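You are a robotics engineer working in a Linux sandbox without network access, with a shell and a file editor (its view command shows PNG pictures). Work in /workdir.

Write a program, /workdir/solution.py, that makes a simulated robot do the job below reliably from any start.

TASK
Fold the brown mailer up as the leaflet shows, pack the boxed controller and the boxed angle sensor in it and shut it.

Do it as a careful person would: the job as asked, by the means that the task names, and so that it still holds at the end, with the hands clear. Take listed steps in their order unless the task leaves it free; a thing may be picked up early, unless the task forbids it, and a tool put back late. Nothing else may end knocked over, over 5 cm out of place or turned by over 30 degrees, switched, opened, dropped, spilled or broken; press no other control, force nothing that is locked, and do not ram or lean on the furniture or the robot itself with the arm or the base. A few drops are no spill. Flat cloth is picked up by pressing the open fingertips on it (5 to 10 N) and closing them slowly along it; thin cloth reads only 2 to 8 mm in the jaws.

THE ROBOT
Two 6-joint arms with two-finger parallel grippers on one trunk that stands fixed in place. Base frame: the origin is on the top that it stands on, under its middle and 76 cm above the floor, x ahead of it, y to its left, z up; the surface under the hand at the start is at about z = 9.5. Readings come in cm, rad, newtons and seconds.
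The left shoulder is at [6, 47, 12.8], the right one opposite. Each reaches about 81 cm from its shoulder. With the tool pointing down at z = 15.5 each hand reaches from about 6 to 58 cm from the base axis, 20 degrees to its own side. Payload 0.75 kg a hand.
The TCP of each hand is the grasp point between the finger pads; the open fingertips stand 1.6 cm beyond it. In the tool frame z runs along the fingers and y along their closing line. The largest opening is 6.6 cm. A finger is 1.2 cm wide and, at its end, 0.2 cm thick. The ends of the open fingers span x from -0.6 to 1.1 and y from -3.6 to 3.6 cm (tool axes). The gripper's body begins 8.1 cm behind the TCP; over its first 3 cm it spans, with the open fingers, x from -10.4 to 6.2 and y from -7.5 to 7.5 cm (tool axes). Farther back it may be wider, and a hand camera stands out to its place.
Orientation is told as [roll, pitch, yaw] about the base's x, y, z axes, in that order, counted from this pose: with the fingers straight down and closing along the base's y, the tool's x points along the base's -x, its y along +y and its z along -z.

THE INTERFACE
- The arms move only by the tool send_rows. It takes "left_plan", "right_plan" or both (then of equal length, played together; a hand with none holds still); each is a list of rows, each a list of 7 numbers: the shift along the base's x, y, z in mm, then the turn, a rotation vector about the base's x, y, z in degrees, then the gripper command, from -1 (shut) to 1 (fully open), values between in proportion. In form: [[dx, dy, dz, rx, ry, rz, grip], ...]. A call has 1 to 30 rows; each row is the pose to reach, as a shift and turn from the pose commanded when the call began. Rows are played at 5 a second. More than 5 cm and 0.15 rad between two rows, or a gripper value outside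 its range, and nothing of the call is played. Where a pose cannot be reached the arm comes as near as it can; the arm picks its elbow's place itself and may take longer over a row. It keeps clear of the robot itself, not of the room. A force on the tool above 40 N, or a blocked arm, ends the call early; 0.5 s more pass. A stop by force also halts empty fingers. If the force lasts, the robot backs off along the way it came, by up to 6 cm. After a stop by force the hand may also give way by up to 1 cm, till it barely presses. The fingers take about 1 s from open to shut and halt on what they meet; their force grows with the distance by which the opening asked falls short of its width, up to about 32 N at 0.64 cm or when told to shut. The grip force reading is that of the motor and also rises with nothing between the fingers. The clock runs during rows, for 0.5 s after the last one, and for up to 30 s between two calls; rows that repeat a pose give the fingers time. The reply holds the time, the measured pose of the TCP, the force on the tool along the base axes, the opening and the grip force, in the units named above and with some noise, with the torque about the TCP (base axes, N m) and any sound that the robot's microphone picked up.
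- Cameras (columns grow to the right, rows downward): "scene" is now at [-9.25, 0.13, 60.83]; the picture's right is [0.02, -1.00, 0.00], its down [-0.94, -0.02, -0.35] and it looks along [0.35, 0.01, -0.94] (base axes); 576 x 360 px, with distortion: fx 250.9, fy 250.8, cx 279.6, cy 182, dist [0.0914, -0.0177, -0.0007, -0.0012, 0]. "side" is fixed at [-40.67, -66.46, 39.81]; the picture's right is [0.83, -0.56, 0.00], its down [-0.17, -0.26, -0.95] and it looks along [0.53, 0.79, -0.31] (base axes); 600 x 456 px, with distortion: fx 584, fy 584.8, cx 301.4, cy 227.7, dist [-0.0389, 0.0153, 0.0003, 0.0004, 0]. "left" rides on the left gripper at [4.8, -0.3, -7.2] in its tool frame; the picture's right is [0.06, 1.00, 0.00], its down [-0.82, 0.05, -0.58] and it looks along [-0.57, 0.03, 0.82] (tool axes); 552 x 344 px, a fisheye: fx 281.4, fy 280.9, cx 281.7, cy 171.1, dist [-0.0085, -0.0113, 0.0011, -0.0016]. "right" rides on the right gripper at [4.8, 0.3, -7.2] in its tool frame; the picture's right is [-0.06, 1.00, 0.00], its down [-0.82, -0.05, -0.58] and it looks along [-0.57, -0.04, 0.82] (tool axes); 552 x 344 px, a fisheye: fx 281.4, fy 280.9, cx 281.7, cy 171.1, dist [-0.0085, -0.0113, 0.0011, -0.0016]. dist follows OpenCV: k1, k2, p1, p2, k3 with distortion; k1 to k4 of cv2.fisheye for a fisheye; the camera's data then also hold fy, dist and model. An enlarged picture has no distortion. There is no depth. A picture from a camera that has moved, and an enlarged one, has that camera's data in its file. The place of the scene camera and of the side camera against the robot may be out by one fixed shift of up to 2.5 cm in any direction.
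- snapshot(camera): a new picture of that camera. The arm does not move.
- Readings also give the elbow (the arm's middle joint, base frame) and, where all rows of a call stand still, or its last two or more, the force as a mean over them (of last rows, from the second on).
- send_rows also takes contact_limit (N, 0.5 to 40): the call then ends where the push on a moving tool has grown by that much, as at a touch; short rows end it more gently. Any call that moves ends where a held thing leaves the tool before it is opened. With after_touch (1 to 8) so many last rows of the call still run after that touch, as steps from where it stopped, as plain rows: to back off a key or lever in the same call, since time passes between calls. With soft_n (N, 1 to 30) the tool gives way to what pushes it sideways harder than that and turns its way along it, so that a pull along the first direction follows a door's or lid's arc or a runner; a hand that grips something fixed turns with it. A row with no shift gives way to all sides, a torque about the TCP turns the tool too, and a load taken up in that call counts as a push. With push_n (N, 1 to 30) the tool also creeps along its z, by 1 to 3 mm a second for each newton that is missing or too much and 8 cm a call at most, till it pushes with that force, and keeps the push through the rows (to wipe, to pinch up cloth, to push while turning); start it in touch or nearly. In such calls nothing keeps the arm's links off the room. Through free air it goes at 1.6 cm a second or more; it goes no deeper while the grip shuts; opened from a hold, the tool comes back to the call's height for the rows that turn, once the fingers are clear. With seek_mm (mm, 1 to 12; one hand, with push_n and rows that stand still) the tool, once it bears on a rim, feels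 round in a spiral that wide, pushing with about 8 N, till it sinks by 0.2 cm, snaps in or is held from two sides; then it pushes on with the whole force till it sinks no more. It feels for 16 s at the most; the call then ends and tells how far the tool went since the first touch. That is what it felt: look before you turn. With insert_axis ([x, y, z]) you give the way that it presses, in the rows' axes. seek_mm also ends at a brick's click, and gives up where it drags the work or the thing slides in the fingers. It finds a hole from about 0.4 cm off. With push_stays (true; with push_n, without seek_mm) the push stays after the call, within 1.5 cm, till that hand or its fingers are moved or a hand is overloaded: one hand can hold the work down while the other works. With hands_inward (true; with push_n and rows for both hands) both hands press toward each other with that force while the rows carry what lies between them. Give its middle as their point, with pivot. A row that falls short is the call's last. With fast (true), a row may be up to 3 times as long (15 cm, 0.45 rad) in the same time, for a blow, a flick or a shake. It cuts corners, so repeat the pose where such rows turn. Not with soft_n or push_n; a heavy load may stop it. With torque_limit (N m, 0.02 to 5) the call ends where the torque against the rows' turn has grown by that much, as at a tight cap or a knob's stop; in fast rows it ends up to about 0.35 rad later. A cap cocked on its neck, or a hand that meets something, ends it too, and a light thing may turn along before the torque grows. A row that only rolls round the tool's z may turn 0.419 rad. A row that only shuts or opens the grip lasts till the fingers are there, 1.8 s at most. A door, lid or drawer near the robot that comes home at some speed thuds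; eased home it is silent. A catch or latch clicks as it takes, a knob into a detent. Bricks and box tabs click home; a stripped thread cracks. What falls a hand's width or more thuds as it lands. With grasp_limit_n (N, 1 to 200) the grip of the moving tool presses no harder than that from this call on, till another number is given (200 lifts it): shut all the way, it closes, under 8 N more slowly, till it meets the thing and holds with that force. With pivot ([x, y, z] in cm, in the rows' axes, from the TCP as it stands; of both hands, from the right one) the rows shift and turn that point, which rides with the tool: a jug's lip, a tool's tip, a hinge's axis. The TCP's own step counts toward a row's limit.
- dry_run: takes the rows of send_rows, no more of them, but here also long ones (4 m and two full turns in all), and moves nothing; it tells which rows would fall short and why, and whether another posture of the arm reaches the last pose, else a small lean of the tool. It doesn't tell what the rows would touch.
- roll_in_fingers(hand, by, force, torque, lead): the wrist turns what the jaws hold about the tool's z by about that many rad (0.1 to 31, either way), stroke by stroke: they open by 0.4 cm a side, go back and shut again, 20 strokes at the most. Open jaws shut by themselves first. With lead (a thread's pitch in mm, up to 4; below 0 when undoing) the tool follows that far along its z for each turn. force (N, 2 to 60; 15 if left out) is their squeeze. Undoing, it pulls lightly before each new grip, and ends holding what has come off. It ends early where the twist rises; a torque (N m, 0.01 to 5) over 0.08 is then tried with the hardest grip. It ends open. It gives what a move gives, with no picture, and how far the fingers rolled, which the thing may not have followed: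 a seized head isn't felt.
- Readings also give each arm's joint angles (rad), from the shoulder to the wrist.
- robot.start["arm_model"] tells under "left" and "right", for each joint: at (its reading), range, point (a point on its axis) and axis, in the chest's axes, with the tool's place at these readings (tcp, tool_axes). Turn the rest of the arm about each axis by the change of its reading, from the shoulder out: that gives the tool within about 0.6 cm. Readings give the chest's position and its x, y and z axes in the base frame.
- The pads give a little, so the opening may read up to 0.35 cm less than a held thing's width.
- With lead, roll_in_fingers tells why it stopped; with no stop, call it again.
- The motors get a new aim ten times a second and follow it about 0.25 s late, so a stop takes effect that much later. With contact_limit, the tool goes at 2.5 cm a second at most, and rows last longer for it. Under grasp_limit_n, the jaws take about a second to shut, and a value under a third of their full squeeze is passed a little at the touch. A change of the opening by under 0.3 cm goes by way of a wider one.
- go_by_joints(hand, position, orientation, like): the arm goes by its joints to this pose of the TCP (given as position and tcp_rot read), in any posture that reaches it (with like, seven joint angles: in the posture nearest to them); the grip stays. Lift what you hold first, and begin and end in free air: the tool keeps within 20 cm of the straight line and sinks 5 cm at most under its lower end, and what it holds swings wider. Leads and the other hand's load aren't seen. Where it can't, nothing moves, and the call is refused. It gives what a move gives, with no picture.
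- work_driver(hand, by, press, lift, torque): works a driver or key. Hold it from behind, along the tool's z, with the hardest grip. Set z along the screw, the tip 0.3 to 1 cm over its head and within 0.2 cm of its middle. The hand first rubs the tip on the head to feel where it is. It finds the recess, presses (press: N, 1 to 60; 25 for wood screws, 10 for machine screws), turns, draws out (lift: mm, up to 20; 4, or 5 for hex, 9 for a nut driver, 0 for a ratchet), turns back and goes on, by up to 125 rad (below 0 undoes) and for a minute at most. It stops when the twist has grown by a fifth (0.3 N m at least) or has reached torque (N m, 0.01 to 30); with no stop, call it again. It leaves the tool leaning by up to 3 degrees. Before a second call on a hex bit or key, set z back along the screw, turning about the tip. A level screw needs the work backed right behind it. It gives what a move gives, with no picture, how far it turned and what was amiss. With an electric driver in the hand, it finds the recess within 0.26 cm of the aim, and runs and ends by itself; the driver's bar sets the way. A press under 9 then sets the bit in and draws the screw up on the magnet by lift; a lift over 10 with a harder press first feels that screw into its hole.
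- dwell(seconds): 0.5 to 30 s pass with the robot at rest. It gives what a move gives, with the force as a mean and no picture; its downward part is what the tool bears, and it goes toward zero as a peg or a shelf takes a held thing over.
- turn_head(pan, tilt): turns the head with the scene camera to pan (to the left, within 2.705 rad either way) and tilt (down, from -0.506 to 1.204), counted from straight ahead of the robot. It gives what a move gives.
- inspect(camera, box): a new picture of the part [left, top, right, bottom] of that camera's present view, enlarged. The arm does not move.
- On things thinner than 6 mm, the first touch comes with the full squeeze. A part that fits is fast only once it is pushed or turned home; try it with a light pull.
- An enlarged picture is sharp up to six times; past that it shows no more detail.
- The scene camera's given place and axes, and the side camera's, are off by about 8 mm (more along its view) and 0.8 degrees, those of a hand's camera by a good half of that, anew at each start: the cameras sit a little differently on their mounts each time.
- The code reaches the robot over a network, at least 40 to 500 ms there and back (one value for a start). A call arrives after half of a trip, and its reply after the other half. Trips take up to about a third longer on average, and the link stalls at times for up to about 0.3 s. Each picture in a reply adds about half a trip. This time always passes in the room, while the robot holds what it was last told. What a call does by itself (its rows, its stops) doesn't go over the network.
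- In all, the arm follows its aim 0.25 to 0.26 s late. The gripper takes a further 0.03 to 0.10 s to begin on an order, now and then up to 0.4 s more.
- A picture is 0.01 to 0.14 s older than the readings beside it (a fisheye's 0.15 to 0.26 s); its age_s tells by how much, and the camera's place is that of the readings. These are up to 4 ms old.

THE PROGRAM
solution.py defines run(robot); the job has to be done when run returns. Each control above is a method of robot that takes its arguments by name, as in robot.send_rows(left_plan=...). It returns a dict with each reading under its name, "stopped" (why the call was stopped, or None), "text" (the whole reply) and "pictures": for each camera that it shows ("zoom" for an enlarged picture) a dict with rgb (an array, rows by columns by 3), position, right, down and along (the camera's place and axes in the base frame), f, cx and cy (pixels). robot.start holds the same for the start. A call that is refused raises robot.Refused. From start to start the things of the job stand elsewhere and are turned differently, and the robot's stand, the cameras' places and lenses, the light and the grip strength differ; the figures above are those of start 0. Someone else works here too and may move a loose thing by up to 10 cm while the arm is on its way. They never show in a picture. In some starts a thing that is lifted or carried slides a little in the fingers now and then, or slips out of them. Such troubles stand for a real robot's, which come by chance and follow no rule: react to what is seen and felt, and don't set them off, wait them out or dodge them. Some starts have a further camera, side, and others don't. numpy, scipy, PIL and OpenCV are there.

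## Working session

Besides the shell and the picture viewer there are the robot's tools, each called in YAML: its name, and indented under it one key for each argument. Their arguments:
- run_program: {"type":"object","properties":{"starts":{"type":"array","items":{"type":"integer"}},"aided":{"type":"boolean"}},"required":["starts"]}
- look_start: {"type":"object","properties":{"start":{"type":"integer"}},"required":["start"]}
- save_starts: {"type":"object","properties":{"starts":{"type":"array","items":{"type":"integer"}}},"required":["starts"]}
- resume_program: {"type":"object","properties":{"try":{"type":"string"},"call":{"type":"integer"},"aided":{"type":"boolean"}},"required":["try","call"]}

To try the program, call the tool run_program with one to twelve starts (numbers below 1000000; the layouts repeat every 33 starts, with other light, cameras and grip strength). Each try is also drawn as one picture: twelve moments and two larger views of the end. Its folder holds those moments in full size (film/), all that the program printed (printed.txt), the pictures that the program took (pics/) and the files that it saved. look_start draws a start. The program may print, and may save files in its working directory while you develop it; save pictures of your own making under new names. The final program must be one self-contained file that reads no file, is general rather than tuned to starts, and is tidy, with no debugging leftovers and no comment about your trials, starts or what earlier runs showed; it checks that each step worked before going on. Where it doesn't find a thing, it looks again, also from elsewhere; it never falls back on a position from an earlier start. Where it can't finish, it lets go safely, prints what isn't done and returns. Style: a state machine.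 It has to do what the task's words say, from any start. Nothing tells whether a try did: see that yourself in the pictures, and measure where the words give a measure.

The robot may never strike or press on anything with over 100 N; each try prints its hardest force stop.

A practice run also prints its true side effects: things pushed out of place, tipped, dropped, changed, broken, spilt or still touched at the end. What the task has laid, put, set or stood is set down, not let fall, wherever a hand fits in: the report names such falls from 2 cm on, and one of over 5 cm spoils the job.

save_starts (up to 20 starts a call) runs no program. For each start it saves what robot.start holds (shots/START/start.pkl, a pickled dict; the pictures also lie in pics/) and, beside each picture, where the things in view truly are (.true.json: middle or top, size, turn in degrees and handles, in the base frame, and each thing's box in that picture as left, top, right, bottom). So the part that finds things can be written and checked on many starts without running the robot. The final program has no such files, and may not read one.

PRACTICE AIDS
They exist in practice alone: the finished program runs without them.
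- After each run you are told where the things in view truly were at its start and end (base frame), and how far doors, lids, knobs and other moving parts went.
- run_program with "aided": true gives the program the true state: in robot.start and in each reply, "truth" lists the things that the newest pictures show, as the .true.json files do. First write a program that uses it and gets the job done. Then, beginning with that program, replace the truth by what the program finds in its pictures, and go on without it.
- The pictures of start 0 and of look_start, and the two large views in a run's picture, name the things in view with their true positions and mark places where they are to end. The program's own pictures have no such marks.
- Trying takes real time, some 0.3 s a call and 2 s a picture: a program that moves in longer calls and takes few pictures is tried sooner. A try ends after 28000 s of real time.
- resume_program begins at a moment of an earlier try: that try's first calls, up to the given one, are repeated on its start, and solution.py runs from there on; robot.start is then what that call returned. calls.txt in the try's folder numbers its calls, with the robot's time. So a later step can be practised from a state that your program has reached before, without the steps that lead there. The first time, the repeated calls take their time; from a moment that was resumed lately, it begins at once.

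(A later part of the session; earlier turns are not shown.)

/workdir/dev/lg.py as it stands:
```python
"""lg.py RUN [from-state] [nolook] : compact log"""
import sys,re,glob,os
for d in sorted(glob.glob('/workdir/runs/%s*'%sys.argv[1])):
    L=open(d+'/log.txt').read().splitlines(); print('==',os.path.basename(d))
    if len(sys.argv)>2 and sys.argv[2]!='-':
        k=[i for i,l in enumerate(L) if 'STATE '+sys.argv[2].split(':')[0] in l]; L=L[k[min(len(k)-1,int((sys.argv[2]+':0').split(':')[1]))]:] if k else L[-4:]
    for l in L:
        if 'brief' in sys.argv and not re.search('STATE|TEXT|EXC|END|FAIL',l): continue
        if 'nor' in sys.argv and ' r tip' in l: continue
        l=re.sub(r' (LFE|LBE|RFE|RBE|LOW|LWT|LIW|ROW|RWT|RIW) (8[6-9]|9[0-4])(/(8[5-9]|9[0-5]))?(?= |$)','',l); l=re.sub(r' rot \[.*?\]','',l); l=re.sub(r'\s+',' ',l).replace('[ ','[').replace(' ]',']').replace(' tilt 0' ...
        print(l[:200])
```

```bash
cd /workdir; python3 dev/lg.py 051_start6 fold_ears:0 nor | cut -c1-200; for s in 18 11; do echo == $s; python3 dev/lg.py 051_start$s fold_ears:0 nor | grep "PEEK\|TEXT\|EXC\|pressed\|END\|look" | cut -c1-200; done
```

```text
== 051_start6
210 #100 STATE fold_ears
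224 #104 ear l tip [3.59 14.95 1.67] err [0.05 -0.02 -0.14] F [1.4 3.2 0.9] w 0.02
227 #107 look 368 0.94 at [9.58 17.27 0.1] yaw -13.1 err [0.08 0.27 0.] -0.1 FW 81/79 BW 83/83 LFE 82/80 LBE -29/-28 RBE -26/-25
236 #109 ear l tip [5.53 22.01 1.61] err [-0.07 -0.1 -0.19] F [-2.8 -2.5 -1.9] w 0.02
239 #112 look 366 0.93 at [9.57 17.24 0.1] yaw -13.1 err [0.07 0.34 -0.] -0.1 FW 81/80 BW 77/77 LFE 82/80 LBE 82/81 RBE -26/-25
239 #112 STATE raise_side
257 #119 up l tip [5.93 17.18 13.14] err [-0.01 0.13 -0.03] F [-3.7 -1.8 0.2] w 6.6
260 #122 look 489 0.93 at [9.61 17. 0.1] yaw -12.8 err [0.11 0.3 0.] -0.8 FW 81/81 BW 77/78 LFE 82 LBE 82 LOW 45/44 RBE -23/-21
260 #122 STATE straighten_back
266 #125 look 313 0.95 at [9.58 17.04 0.1] yaw -12.5 err [0.08 0.34 0.] -0.5 FW 81/81 BW 87/87 LFE 82 LBE 82/82 LOW 43 RBE -22/-21
268 #126 STATE roll_side
282 #131 squeezed l tip [1.69 17.79 2.6] err [0.16 -0.02 -0.33] F [1.9 -0.7 -5.5] w 0.74
282 #133 PEEK squeezed ([9.7, 17.1, 0.5], -13.0, 2) BW 85 LWT 70 LIW 110 RBE -21 FW 90
284 #134 TEXT ['heard: click']
284 #134 dragged l tip [1.68 17.96 1.9] err [0.04 -0.52 0.47] F [-0.9 -2.7 21.] w 0.76
284 #136 PEEK dragged ([9.7, 17.2, 0.1], -13.0, 0) BW 85 LWT 85 LIW 96 RBE -21 FW 89
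284 #136 STATE lock_side
291 #139 pressed l tip [1.74 17.36 6.49] err [0.19 -0.01 0.39] F [1.6 2.7 18.8] w 0.01
292 #140 pressed l tip [1.74 17.35 6.48] err [0.19 -0.02 0.63] F [1.4 5. 25.6] w 0.01
302 #147 look 255 0.98 at [9.71 17.27 0.1] yaw -13.0 err [0.11 0.27 0.] -0.0 FW 88 BW 85 LWT 90/96 LIW 90/84 RBE -21
302 #147 STATE turn_to_right_side
306 #150 look 252 0.98 at [9.71 17.26 0.1] yaw -13.0 err [0.11 0.26 0.] -0.0 FW 88 BW 84 LWT 90/96 LIW 90/84 RBE -21
311 #152 hold l tip [1.71 18.08 3.35] err [-0.06 0.01 -0.] F [0.2 -2.1 13.2] w 0.69
326 #156 STATE hold_for_side
334 #161 look 261 0.95 at [11.18 10.29 0.1] yaw 152.4 err [0.08 0.29 0.] -0.6 FW 88/89 BW 86/85 RBE -21
341 #166 look 233 0.98 at [10.35 10.54 0.1] yaw 151.6 err [0.05 0.34 0.] -0.4 FW 88/89 BW 86/85 RBE -20/-21
341 #166 STATE fold_ears
355 #170 ear l tip [7.59 15.98 1.71] err [0. -0.1 -0.09] F [-2.3 -2.6 -2.] w 0.01
358 #173 look 276 0.96 at [10.3 10.4 0.09] yaw 151.7 err [0.1 0.3 -0.01] -0.3 FW 88/89 BW 86 RFE 82/82 RBE -21/-21
367 #175 ear l tip [4.13 9.48 1.9] err [0.01 0.07 0.11] F [0.2 4.1 1.] w 0.01
370 #178 look 274 0.99 at [10.31 10.32 0.1] yaw 152.0 err [0.11 0.32 -0.] -0.0 FW 88/89 BW 86 RFE 82/82 RBE 82/86
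370 #178 STATE raise_side
387 #185 up l tip [6.66 11.46 13.31] err [-0.38 -0.14 0.14] F [-1.4 0.9 0.8] w 6.59
390 #188 look 359 0.93 at [10.19 10.68 0.09] yaw 151.7 err [0.09 0.28 -0.01] -0.3 FW 88/88 BW 86/85 RFE 82 RBE 82 ROW 45
390 #188 STATE roll_side
410 #196 squeezed l tip [3.07 14.18 2.63] err [0.14 0.05 -0.28] F [1.7 -3.3 -2.2] w 0.73
410 #198 PEEK squeezed ([10.1, 10.3, 0.6], 152.0, 3) RIW 110 BW 85 LIW 85 FW 88 RWT 71
412 #199 dragged l tip [3.07 14.51 1.63] err [0.08 -0.3 0.22] F [0.9 3.4 17.6] w 0.75
412 #201 PEEK dragged ([10.1, 10.5, 0.1], 151.0, 0) RIW 106 BW 85 LIW 85 FW 88 RWT 75
412 #201 STATE lock_side
420 #204 TEXT ['heard: click']
420 #204 pressed l tip [3.56 14.73 6.61] err [0.21 -0.3 0.51] F [2.6 5.6 18.] w 0.0
421 #205 pressed l tip [3.54 14.69 6.58] err [0.18 -0.35 0.73] F [2.5 6.5 20.5] w 0.0
423 #208 look 212 0.99 at [10.14 10.7 0.1] yaw 150.9 err [0.04 0.3 0.] -0.1 FW 88/88 BW 86 RIW 90/84
423 #208 END turn_to_pack cpu 480
== 18
234 #107 look 365 0.94 at [9.55 17.03 0.1] yaw -12.9 err [-0.75 -0.07 -0.] 1.1 FW 80/80 BW 82/82 LFE 82/80 LBE -25/-25 RBE -26/-25
248 #112 look 371 0.93 at [9.56 16.92 0.11] yaw -12.5 err [-0.74 -0.08 -0.09] 0.5 FW 80/80 BW 77/77 LFE 82/80 LBE 83/84 RBE -25/-24
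268 #122 look 435 0.86 at [9.4 17.06 0.09] yaw -13.2 err [-0.7 -0.14 -0.01] 0.8 FW 81/81 BW 77/78 LFE 82 LBE 83 LOW 46/44 RBE -23/-18
275 #125 look 304 0.92 at [9.42 17.1 0.1] yaw -12.9 err [-0.68 -0.1 0.] 1.1 FW 81/81 BW 87/88 LFE 82 LBE 83/84 LOW 46 RBE -22/-18
291 #133 PEEK squeezed ([10.2, 17.3, 0.4], -14.0, 2) RBE -18 BW 86 LWT 74 LIW 106 FW 91
293 #134 TEXT ['heard: click']
293 #136 PEEK dragged ([10.2, 17.3, 0.1], -14.0, 0) RBE -18 BW 86 LWT 85 LIW 96 FW 90
300 #139 pressed l tip [1.66 17.34 6.54] err [0.16 -0.09 0.44] F [1.7 1. 14.6] w 0.01
302 #140 pressed l tip [1.66 17.31 6.5] err [0.16 -0.11 0.65] F [0.7 2.9 25.2] w 0.01
312 #147 look 227 0.95 at [9.44 16.93 0.1] yaw -13.6 err [-0.76 -0.07 0.] 0.4 FW 87 BW 85 LWT 90/96 LIW 90/84 RBE -19
316 #150 look 219 0.96 at [9.44 16.94 0.1] yaw -13.6 err [-0.76 -0.06 0.] 0.4 FW 87 BW 85 LWT 90/96 LIW 90/84 RBE -18
345 #161 look 254 0.95 at [10.62 10.64 0.1] yaw 152.9 err [-0.58 -0.06 -0.] 0.9 FW 89/90 BW 86/86 RBE -18
353 #166 look 213 0.96 at [10.39 10.48 0.1] yaw 151.6 err [-0.61 -0.12 0.] 0.6 FW 89/90 BW 87/86 RBE -18/-18
370 #173 look 239 0.94 at [10.31 10.42 0.1] yaw 151.3 err [-0.69 -0.08 -0.] 0.3 FW 89/90 BW 87 RFE 82/84 RBE -18/-18
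382 #178 look 238 0.92 at [10.32 10.28 0.1] yaw 151.8 err [-0.58 -0.12 0.] 0.8 FW 89/89 BW 87 RFE 82/84 RBE 82/83
402 #188 look 304 0.85 at [10.14 10.44 0.1] yaw 151.5 err [-0.86 0.04 -0.] 0.5 FW 89/89 BW 87/86 RFE 82 RBE 82 ROW 45
402 #188 look 301 0.84 at [10.14 10.44 0.1] yaw 151.4 err [-0.86 0.04 -0.] 0.4 FW 89/89 BW 86/86 RFE 82 RBE 82 ROW 45
402 #188 look 302 0.84 at [10.14 10.45 0.1] yaw 151.5 err [-0.86 0.05 -0.] 0.5 FW 89/89 BW 86/86 RFE 82 RBE 82 ROW 45
425 #198 PEEK squeezed ([10.4, 10.7, 0.6], 151.0, 3) RIW 108 RWT 72 BW 86 FW 89
428 #201 PEEK dragged ([10.5, 10.8, 0.1], 150.0, 0) RIW 105 RWT 76 BW 86 FW 89
436 #204 TEXT ['heard: click']
436 #204 pressed l tip [3.35 14.69 6.69] err [0.16 -0.18 0.59] F [2. 4.3 12.2] w 0.01
437 #205 pressed l tip [3.32 14.57 6.68] err [0.13 -0.3 0.83] F [2.6 6.3 16.9] w 0.01
440 #208 look 206 0.99 at [9.59 10.78 0.1] yaw 151.0 err [-0.71 -0.02 0.] 1.0 FW 88/89 BW 87 RIW 90/84
440 #208 END turn_to_pack cpu 496
== 11
235 #99 look 350 0.88 at [9.54 16.97 0.1] yaw -12.9 err [-0.56 0.17 -0.] 0.1 FW 77/80 BW 83/83 LFE 82/78 LBE -27/-27 RBE -28/-27
249 #104 look 386 0.89 at [9.5 16.93 0.11] yaw -12.7 err [-0.6 0.23 -0.09] 0.3 FW 77/80 BW 77/78 LFE 82/78 LBE 82/86 RBE -27/-26
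272 #114 look 450 0.87 at [9.47 16.9 0.1] yaw -13.0 err [-0.63 0.2 -0.] 0.0 FW 80/81 BW 78/78 LFE 82 LBE 82 LOW 45/44 RBE -24/-20
279 #117 look 321 0.96 at [9.48 16.94 0.1] yaw -12.6 err [-0.62 0.14 0.] 0.4 FW 80/80 BW 86/86 LFE 82 LBE 82/86 LOW 45 RBE -22/-20
296 #125 PEEK squeezed ([10.1, 17.1, 0.4], -13.0, 2) LWT 71 BW 86 LIW 109 FW 91 RBE -20
299 #126 TEXT ['heard: click']
299 #128 PEEK dragged ([10.2, 17.2, 0.1], -14.0, 0) LWT 83 BW 86 LIW 97 FW 90 RBE -20
307 #131 pressed l tip [1.48 17.42 6.46] err [0.07 0.04 0.36] F [1.7 0.3 11.8] w 0.03
309 #132 pressed l tip [1.49 17.4 6.42] err [0.08 0.02 0.57] F [0.8 2.7 18.6] w 0.03
320 #139 look 230 0.96 at [9.45 17.17 0.1] yaw -13.3 err [-0.65 0.17 0.] -0.3 FW 88/91 BW 85 LWT 90/96 LIW 90/84 RBE -20
324 #142 look 220 0.96 at [9.44 17.16 0.1] yaw -13.3 err [-0.66 0.16 0.] -0.3 FW 88/91 BW 85 LWT 90/96 LIW 90/84 RBE -20
360 #153 look 256 0.95 at [10.97 11.01 0.1] yaw 152.8 err [-0.63 0.21 0.] -0.2 FW 90/91 BW 86/86 RBE -20
368 #158 look 216 0.95 at [10.3 10.55 0.1] yaw 152.1 err [-0.6 0.25 -0.1] 0.1 FW 90/90 BW 87/86 RBE -20
386 #165 look 228 0.84 at [10.27 10.54 0.1] yaw 151.5 err [-0.63 0.24 -0.1] 0.5 FW 89/90 BW 87 RFE 82/84 RBE -20/-20
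386 #165 look 225 0.83 at [10.27 10.54 0.1] yaw 151.5 err [-0.63 0.24 -0.1] 0.5 FW 89/90 BW 87 RFE 52/84 RBE -20/-20
386 #165 look 229 0.85 at [10.26 10.55 0.11] yaw 151.5 err [-0.64 0.25 -0.09] 0.5 FW 89/90 BW 87 RFE 106/84 RBE -20/-20
400 #170 look 198 0.73 at [10.31 10.37 0.1] yaw 152.3 err [-0.59 0.17 -0.1] 0.3 FW 89/90 BW 87 RFE 106/84 RBE 82/82
400 #170 look 201 0.73 at [10.33 10.36 0.1] yaw 152.3 err [-0.57 0.16 -0.1] 0.3 FW 89/90 BW 87 RFE 106/84 RBE 52/82
400 #170 look 201 0.73 at [10.33 10.36 0.1] yaw 152.3 err [-0.57 0.16 -0.1] 0.3 FW 89/90 BW 87 RFE 106/84 RBE 106/82
423 #180 look 329 0.87 at [10.16 10.68 0.1] yaw 151.8 err [-0.84 0.28 -0.1] -0.2 FW 89/90 BW 87/86 RFE 106 RBE 52 ROW 46
445 #190 PEEK squeezed ([10.6, 10.5, 0.6], 152.0, 3) BW 86 FW 89 RWT 71 RIW 110
448 #193 PEEK dragged ([10.7, 10.6, 0.1], 151.0, 0) BW 86 FW 88 RWT 78 RIW 102
456 #196 TEXT ['heard: click']
456 #196 pressed l tip [3.51 14.86 6.6] err [0.23 -0.14 0.5] F [1.3 3.4 13.6] w 0.0
457 #197 pressed l tip [3.48 14.79 6.55] err [0.2 -0.21 0.7] F [1.9 5.3 17.1] w 0.0
460 #200 look 206 0.98 at [9.89 10.79 0.1] yaw 151.3 err [-0.71 0.19 0.] 0.3 FW 87/88 BW 87 RIW 90/84
460 #200 END turn_to_pack cpu 508
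```

```bash
cd /workdir; ls; wc -l src/*.py; cat src/a_geometry.py
```

```text
dev
pics
runs
shots
solution.py
src
start0
xp
  140 src/a_geometry.py
  262 src/b_vision.py
  241 src/c_arms.py
  114 src/d_eyes.py
  467 src/e_job.py
    5 src/z_run.py
 1229 total
"""Folds a roll-end mailer, packs two boxed parts in it and shuts it.

Lengths are in cm and angles in degrees, except joint angles (rad). The mailer's own axes are u (across, to its
right), v (from the front wall to the lid) and w (up from its floor).
"""
import copy
import re

import cv2
import numpy as np
from scipy.optimize import least_squares
from scipy.spatial.transform import Rotation

# ---------------------------------------------------------------- vectors and turns


def vec(*values):
    return np.array(values, float)


def unit(v):
    return v / np.maximum(np.linalg.norm(v, axis=-1, keepdims=True), 1e-9)


def sin(degrees):
    return np.sin(np.radians(degrees))


def cos(degrees):
    return np.cos(np.radians(degrees))


def wrap(degrees):
    return (degrees + 180) % 360 - 180


def heading(v):
    return float(np.degrees(np.arctan2(v[1], v[0])))


def level(degrees):
    return vec(cos(degrees), sin(degrees), 0)


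def turn(rotation_vector):
    return cv2.Rodrigues(np.radians(np.asarray(rotation_vector, float)))[0]


def turn_vector(matrix):
    return np.degrees(Rotation.from_matrix(matrix).as_rotvec())


X, Y, Z = np.eye(3)

# ---------------------------------------------------------------- the mailer

CARD = 0.2
HALF_DEPTH = 4.85
WALL = 6.25
EAR_HINGE = 7.92
SIDE_HINGE = 8.2
LID = 9.45
WING_HINGE = 7.24
SIDES = {'left': -1, 'right': 1}


def make_panels():
    """name: (parent, a point on the hinge, the hinge's axis, the outline on the flat blank)."""
    def mirrored(half):
        return half + [(-u, v) for u, v in reversed(half)]

    panels = {
        'floor': (None, (0, 0), (1, 0), mirrored([(8.2, -4.85), (8.2, 4.85)])),
        'front wall': ('floor', (0, -4.85), (-1, 0), mirrored([(7.92, -11.1), (7.92, -4.85)])),
        'back wall': ('floor', (0, 4.85), (1, 0), mirrored([(7.92, 4.85), (7.92, 11.1)])),
        'lid': ('back wall', (0, 11.1), (1, 0), mirrored([(7.24, 11.1), (7.24, 20.55)])),
        'tuck flap': ('lid', (0, 20.55), (1, 0),
                      mirrored([(6.75, 20.55), (6.75, 24.3), (6.4, 25.3), (5.6, 25.95), (4.7, 26.15)])),
    }
    ear = [(7.92, 5.15), (12.0, 5.15), (12.35, 5.5), (12.35, 9.45), (9.9, 10.75), (7.92, 10.9)]
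    wing = [(7.24, 11.3), (8.3, 11.45), (9.4, 11.9), (10.6, 12.8), (11.6, 13.9), (12.55, 15.3), (12.55, 18.1),
            (7.24, 19.9)]
    for side, s in SIDES.items():
        for part, parent, hinge, outline in (
                ('front ear', 'front wall', 7.92, [(u, -v) for u, v in ear]),
                ('back ear', 'back wall', 7.92, ear),
                ('outer wall', 'floor', 8.2, [(8.2, -4.85), (8.8, -5), (14.45, -5), (14.45, 5), (8.8, 5), (8.2, 4.85)]),
                ('wall top', side + ' outer wall', 14.45, [(14.45, -4.63), (15.02, -4.63), (15.02, 4.63), (14.45, 4.63)]),
                ('inner wall', side + ' wall top', 15.02, [(15.02, -4.63), (21.05, -4.33), (21.05, 4.33), (15.02, 4.63)]),
                ('lid wing', 'lid', 7.24, wing)):
            panels[f'{side} {part}'] = (parent, (s * hinge, 0), (0, -s), [(s * u, v) for u, v in outline])
    return panels


PANELS = make_panels()
NAMES = list(PANELS)


class Mailer:
    """Where the middle of the mailer's floor is, how the floor is turned and how far each crease is folded."""

    def __init__(self, origin, yaw):
        self.origin = vec(origin[0], origin[1], CARD / 2)
        self.axes = turn(yaw * Z)
        self.fold = dict.fromkeys(NAMES[1:], 0.0)

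    @property
    def yaw(self):
        return heading(self.axes[:, 0])

    def at(self, u, v, w=0.0):
        return self.origin + self.axes @ vec(u, v, w)

    def along(self, u, v, w=0.0):
        return self.axes @ vec(u, v, w)

    def frames(self):
        """For each panel, the turn and the shift that take points of the flat blank to where they now are."""
        frames = {'floor': (self.axes, self.origin)}
        for name, (parent, pivot, axis, _) in PANELS.items():
            if parent:
                bend, pivot = turn(self.fold[name] * vec(*axis, 0)), vec(*pivot, 0)
                axes, origin = frames[parent]
                frames[name] = (axes @ bend, origin + axes @ (pivot - bend @ pivot))
        return frames

    def on(self, name, u, v, w=0.0):
        axes, origin = self.frames()[name]
        return origin + axes @ vec(u, v, w)

    def folded(self, fold):
        other = copy.deepcopy(self)
        other.fold.update(fold)
        return other

    def placed(self, x, y, yaw, lift=0.0):
        other = Mailer((x, y), yaw).folded(self.fold)
        other.origin[2] += lift
        return other
```

```bash
cd /workdir; cat src/c_arms.py
```

```text
# ---------------------------------------------------------------- the arms

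HANDS = ('left', 'right')
SHOULDER = {'left': vec(6, 47, 12.8), 'right': vec(6, -47, 12.8)}
JOINT_LOW = vec(-3.0, -1.78, 0.07, -3.0, -1.78, -3.0)
JOINT_HIGH = vec(3.0, 1.19, 3.05, 3.0, 2.15, 3.0)
TOOL_ON_WRIST = np.array([[0, 0, 1.0], [0, 1, 0], [-1, 0, 0]])
TOOL_DOWN = np.diag([-1.0, 1, -1])
FINGERTIP = vec(0.4, 0, 1.62)
OPEN = 6.6


class Failed(Exception):
    """A step did not work."""


class Pose:
    """The point between the fingertips, the tool's axes and the opening of the jaws (below 0: squeezing)."""

    def __init__(self, tip, axes, opening):
        self.tip, self.axes, self.opening = tip, axes, opening

    @property
    def tcp(self):
        return self.tip - self.axes @ FINGERTIP

    def shifted(self, shift):
        return Pose(self.tip + shift, self.axes, self.opening)

    def opened(self, opening):
        return Pose(self.tip, self.axes, opening)

    def back(self, distance):
        return self.shifted(-distance * self.axes[:, 2])

    def at_height(self, z):
        return self.shifted((z - self.tip[2]) * Z)

    def turned(self, rotation, about):
        return Pose(about + rotation @ (self.tip - about), rotation @ self.axes, self.opening)

    def toward(self, other, t):
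        return Pose(self.tip + t * (other.tip - self.tip), turn(t * turn_vector(other.axes @ self.axes.T)) @ self.axes,
                    self.opening + t * (other.opening - self.opening))


def tool_axes(fingers, bulk):
    """The fingers point one way, and the bulky side of the hand, toward which its camera looks, about another."""
    fingers = unit(fingers)
    back = unit((bulk @ fingers) * fingers - bulk)
    return np.stack([back, np.cross(fingers, back), fingers], 1)


def slant(toward, tilt):
    """The direction that points down, tilted toward a heading."""
    return sin(tilt) * level(toward) - cos(tilt) * Z


def about(axis, radians):
    return cv2.Rodrigues(axis * radians)[0]


def forward(hand, q):
    """The TCP and the tool's axes at these joint angles."""
    s = SIDES[hand]
    axes = about(Z, s * q[0]) @ about(Y, q[1])
    elbow = SHOULDER[hand] + axes @ vec(6, 0, 30)
    axes = axes @ about(Y, q[2] - np.pi / 2)
    wrist = elbow + 30 * axes[:, 0]
    axes = axes @ about(X, s * q[3]) @ about(Y, q[4]) @ about(X, s * q[5])
    return wrist + 20 * axes[:, 0], axes @ TOOL_ON_WRIST


def inverse(hand, tcp, axes, near=None):
    """Joint angles for a pose: the posture nearest to `near`, else the one with the wrist bent down."""
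    s = SIDES[hand]
    span = tcp - 20 * axes[:, 2] - SHOULDER[hand]
    azimuth, distance, upper = np.arctan2(span[1], span[0]), np.linalg.norm(span), np.hypot(6, 30)
    if not 3 < distance < upper + 30:
        return None
    rise = np.arcsin(span[2] / distance) + np.arccos((upper ** 2 + distance ** 2 - 900) / (2 * upper * distance))
    shoulder = np.arctan2(30, 6) - rise
    elbow = np.pi - np.arccos((upper ** 2 + 900 - distance ** 2) / (60 * upper)) + np.arctan2(6, 30)
    rest = (about(Z, azimuth) @ about(Y, shoulder + elbow - np.pi / 2)).T @ axes @ TOOL_ON_WRIST.T
    twist, bend, roll = np.arctan2(rest[1, 0], -rest[2, 0]), np.arccos(np.clip(rest[0, 0], -1, 1)), np.arctan2(*rest[0, 1:])
    q = vec(s * azimuth, shoulder, elbow, s * twist, bend, s * roll)
    flipped = (q * [1, 1, 1, 1, -1, 1] + np.pi * vec(1, 1, 1, 2, 1, 2)) % (2 * np.pi) - np.pi
    return flipped if near is not None and abs(flipped - near).sum() < abs(q - near).sum() else q


class Arm:
    """One arm: what it was told, where it truly is, and how to lead it so that sag and friction cancel."""

    def __init__(self, hand, reply):
        self.hand = hand
        self.zero = np.zeros(6)
        self.drift = np.zeros(6)
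        self.read(reply)
        self.anchor(forward(hand, self.joints), OPEN)

    def read(self, reply):
        def get(name):
            return np.array(reply[f'{self.hand}_{name}'], float)

        rough = np.delete(get('joint angles'), 2)
        fine = inverse(self.hand, get('position'), Rotation.from_euler('xyz', get('tcp_rot')).as_matrix() @ TOOL_DOWN, rough)
        self.joints = rough if fine is None or abs(fine - rough).max() > 0.05 else fine
        self.width, self.force = float(get('grip_width')), get('ft_force')

    def pose_at(self, joints, opening):
        tcp, axes = forward(self.hand, joints + self.zero)
        return Pose(tcp + axes @ FINGERTIP, axes, opening)

    @property
    def pose(self):
        return self.pose_at(self.joints, self.width)

    def calibrate(self, zero):
        self.zero = zero
        self.aim = self.pose_at(self.aim_joints, self.aim.opening)

    def joints_for(self, pose, near=None):
        """The joint readings at which the hand truly has this pose, or None where it is out of reach."""
        q = inverse(self.hand, pose.tcp, pose.axes, near)
        return None if q is None or (q - self.zero < JOINT_LOW).any() or (q - self.zero > JOINT_HIGH).any() else q - self.zero

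    def slack(self, q):
        """How far each joint sags from its command, and how far friction lets it stay off that."""
        tcp, axes = forward(self.hand, q)
        radius = np.linalg.norm((tcp - 10 * axes[:, 2] - SHOULDER[self.hand])[:2])
        return vec(0, 0.5 * radius, 4.5, -1.5, 3, 0) / 1000, vec(3, 5 + 0.27 * radius, 8.5, 2.5, 4, 3) / 1000

    def anchor(self, command, opening):
        self.command, self.aim_joints = command, self.joints
        self.aim = self.pose_at(self.joints, opening)
        told = inverse(self.hand, *command, self.joints)
        sag, friction = self.slack(self.joints)
        self.way = np.zeros(6) if told is None else np.clip((sag + told - self.joints) / friction, -1, 1)

    def lead(self, pose):
        """Takes a pose as the next aim and gives the TCP and axes to command for it."""
        q = self.joints_for(pose, self.aim_joints)
        if q is None or abs(q - self.aim_joints).max() > 1.2:
            raise Failed(f'the {self.hand} hand cannot reach {np.round(pose.tip, 1)}')
        self.way = np.clip(self.way + (q - self.aim_joints) / 0.002, -1, 1)
        self.aim, self.aim_joints = pose, q
        sag, friction = self.slack(q)
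        self.command = forward(self.hand, q - sag - self.drift + friction * self.way)
        return self.command


class Hands:
    """Moves both arms along true poses."""

    def __init__(self, robot):
        self.robot = robot
        self.arms = {hand: Arm(hand, robot.start) for hand in HANDS}
        self.heard = ''
        self.holder = None

    def __getitem__(self, hand):
        return self.arms[hand]

    def take(self, reply):
        for arm in self.arms.values():
            arm.read(reply)
        self.heard += reply['text']

    def reset(self, hand):
        """Makes the commanded pose known again; the hand must be in free air."""
        arm = self.arms[hand]
        tcp, axes = forward(hand, arm.joints)
        self.take(self.robot.go_by_joints(hand=hand, position=tcp.tolist(), like=np.insert(arm.joints, 2, 0).tolist(),
                                          orientation=Rotation.from_matrix(axes @ TOOL_DOWN).as_euler('xyz').tolist()))
        arm.anchor((tcp, axes), arm.aim.opening)

    def move(self, speed=2.5, hold=0, free=True, fast=False, **paths):
        """Leads each named hand through its pose or poses, at most `speed` cm a row; `free` if nothing is touched."""
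        paths = {hand: path if isinstance(path, list) else [path] for hand, path in paths.items()}
        rows = {hand: [self.arms[hand].aim] for hand in paths}
        for i in range(max(map(len, paths.values()))):
            legs = {hand: (rows[hand][-1], path[min(i, len(path) - 1)]) for hand, path in paths.items()}
            count = max(max(np.linalg.norm(b.tip - a.tip) / speed, abs(b.opening - a.opening) / 1.5, 0.5,
                            np.linalg.norm(turn_vector(b.axes @ a.axes.T)) / (12 if fast else 5.5)) for a, b in legs.values())
            count = int(np.ceil(count - 1e-6))
            for hand, (a, b) in legs.items():
                rows[hand] += [a.toward(b, (k + 1) / count) for k in range(count)]
        rows = {hand: poses[1:] + poses[-1:] * hold for hand, poses in rows.items()}
        for hand, poses in rows.items():
            trial = copy.deepcopy(self.arms[hand])
            for pose in poses:
                trial.lead(pose)
        first, count = 0, len(next(iter(rows.values())))
        aims = {hand: [arm.aim] * count for hand, arm in self.arms.items()}
        for _ in range(25):
            played = self.play({hand: poses[first:first + 30] for hand, poses in rows.items()}, free, fast)
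            first += played
            if first >= count:
                return
            if played < 30:
                rows = {**aims, **rows}
        raise Failed('the move was stopped again and again')

    def play(self, rows, free, fast):
        """Sends one call's rows and tells how many were played; card slipping past idle fingers only interrupts them."""
        plans, before = {}, {hand: self.arms[hand].joints for hand in rows}
        for hand, poses in rows.items():
            arm = self.arms[hand]
            origin, start_axes = arm.command
            plans[hand + '_plan'] = [
                [*(10 * (tcp - origin)).tolist(), *turn_vector(axes @ start_axes.T).tolist(),
                 float(np.clip(2 * pose.opening / OPEN - 1, -1, 1))] for pose in poses for tcp, axes in [arm.lead(pose)]]
        reply = self.robot.send_rows(**plans, fast=fast)
        self.take(reply)
        if not reply['stopped']:
            for hand in rows if free else ():
                arm = self.arms[hand]
                arm.drift += 0.35 * (arm.joints - arm.aim_joints) * (abs(arm.joints - before[hand]) > 0.004)
            return 30
        for hand, arm in self.arms.items():
            arm.anchor(forward(hand, arm.joints), arm.aim.opening)
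        slipped = re.search(r'row (\d+) \((\w+) hand\): the held thing left', reply['stopped'])
        if not slipped or slipped[2] == self.holder:
            raise Failed(f'the move was stopped: {reply["stopped"]}')
        return int(slipped[1]) - 1

    def swing(self, hand, goal):
        """The poses along which a hand gets to a goal by turning each joint evenly."""
        arm = self.arms[hand]
        end = arm.joints_for(goal)
        if end is None:
            raise Failed(f'the {hand} hand cannot reach {np.round(goal.tip, 1)}')
        fine = [arm.pose_at(arm.aim_joints + t * (end - arm.aim_joints), goal.opening) for t in np.linspace(0, 1, 41)]
        effort = np.cumsum([0] + [max(np.linalg.norm(b.tip - a.tip) / 4.6, np.linalg.norm(turn_vector(b.axes @ a.axes.T)) / 11)
                                  for a, b in zip(fine, fine[1:])])
        shares = np.interp(np.linspace(0, effort[-1], int(effort[-1]) + 2)[1:], effort, np.linspace(0, 1, 41))
        return [arm.pose_at(arm.aim_joints + t * (end - arm.aim_joints), goal.opening) for t in shares[:-1]] + [goal]

    def travel(self, **goals):
        self.move(speed=5, hold=1, fast=True, **{hand: self.swing(hand, goal) for hand, goal in goals.items()})
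```

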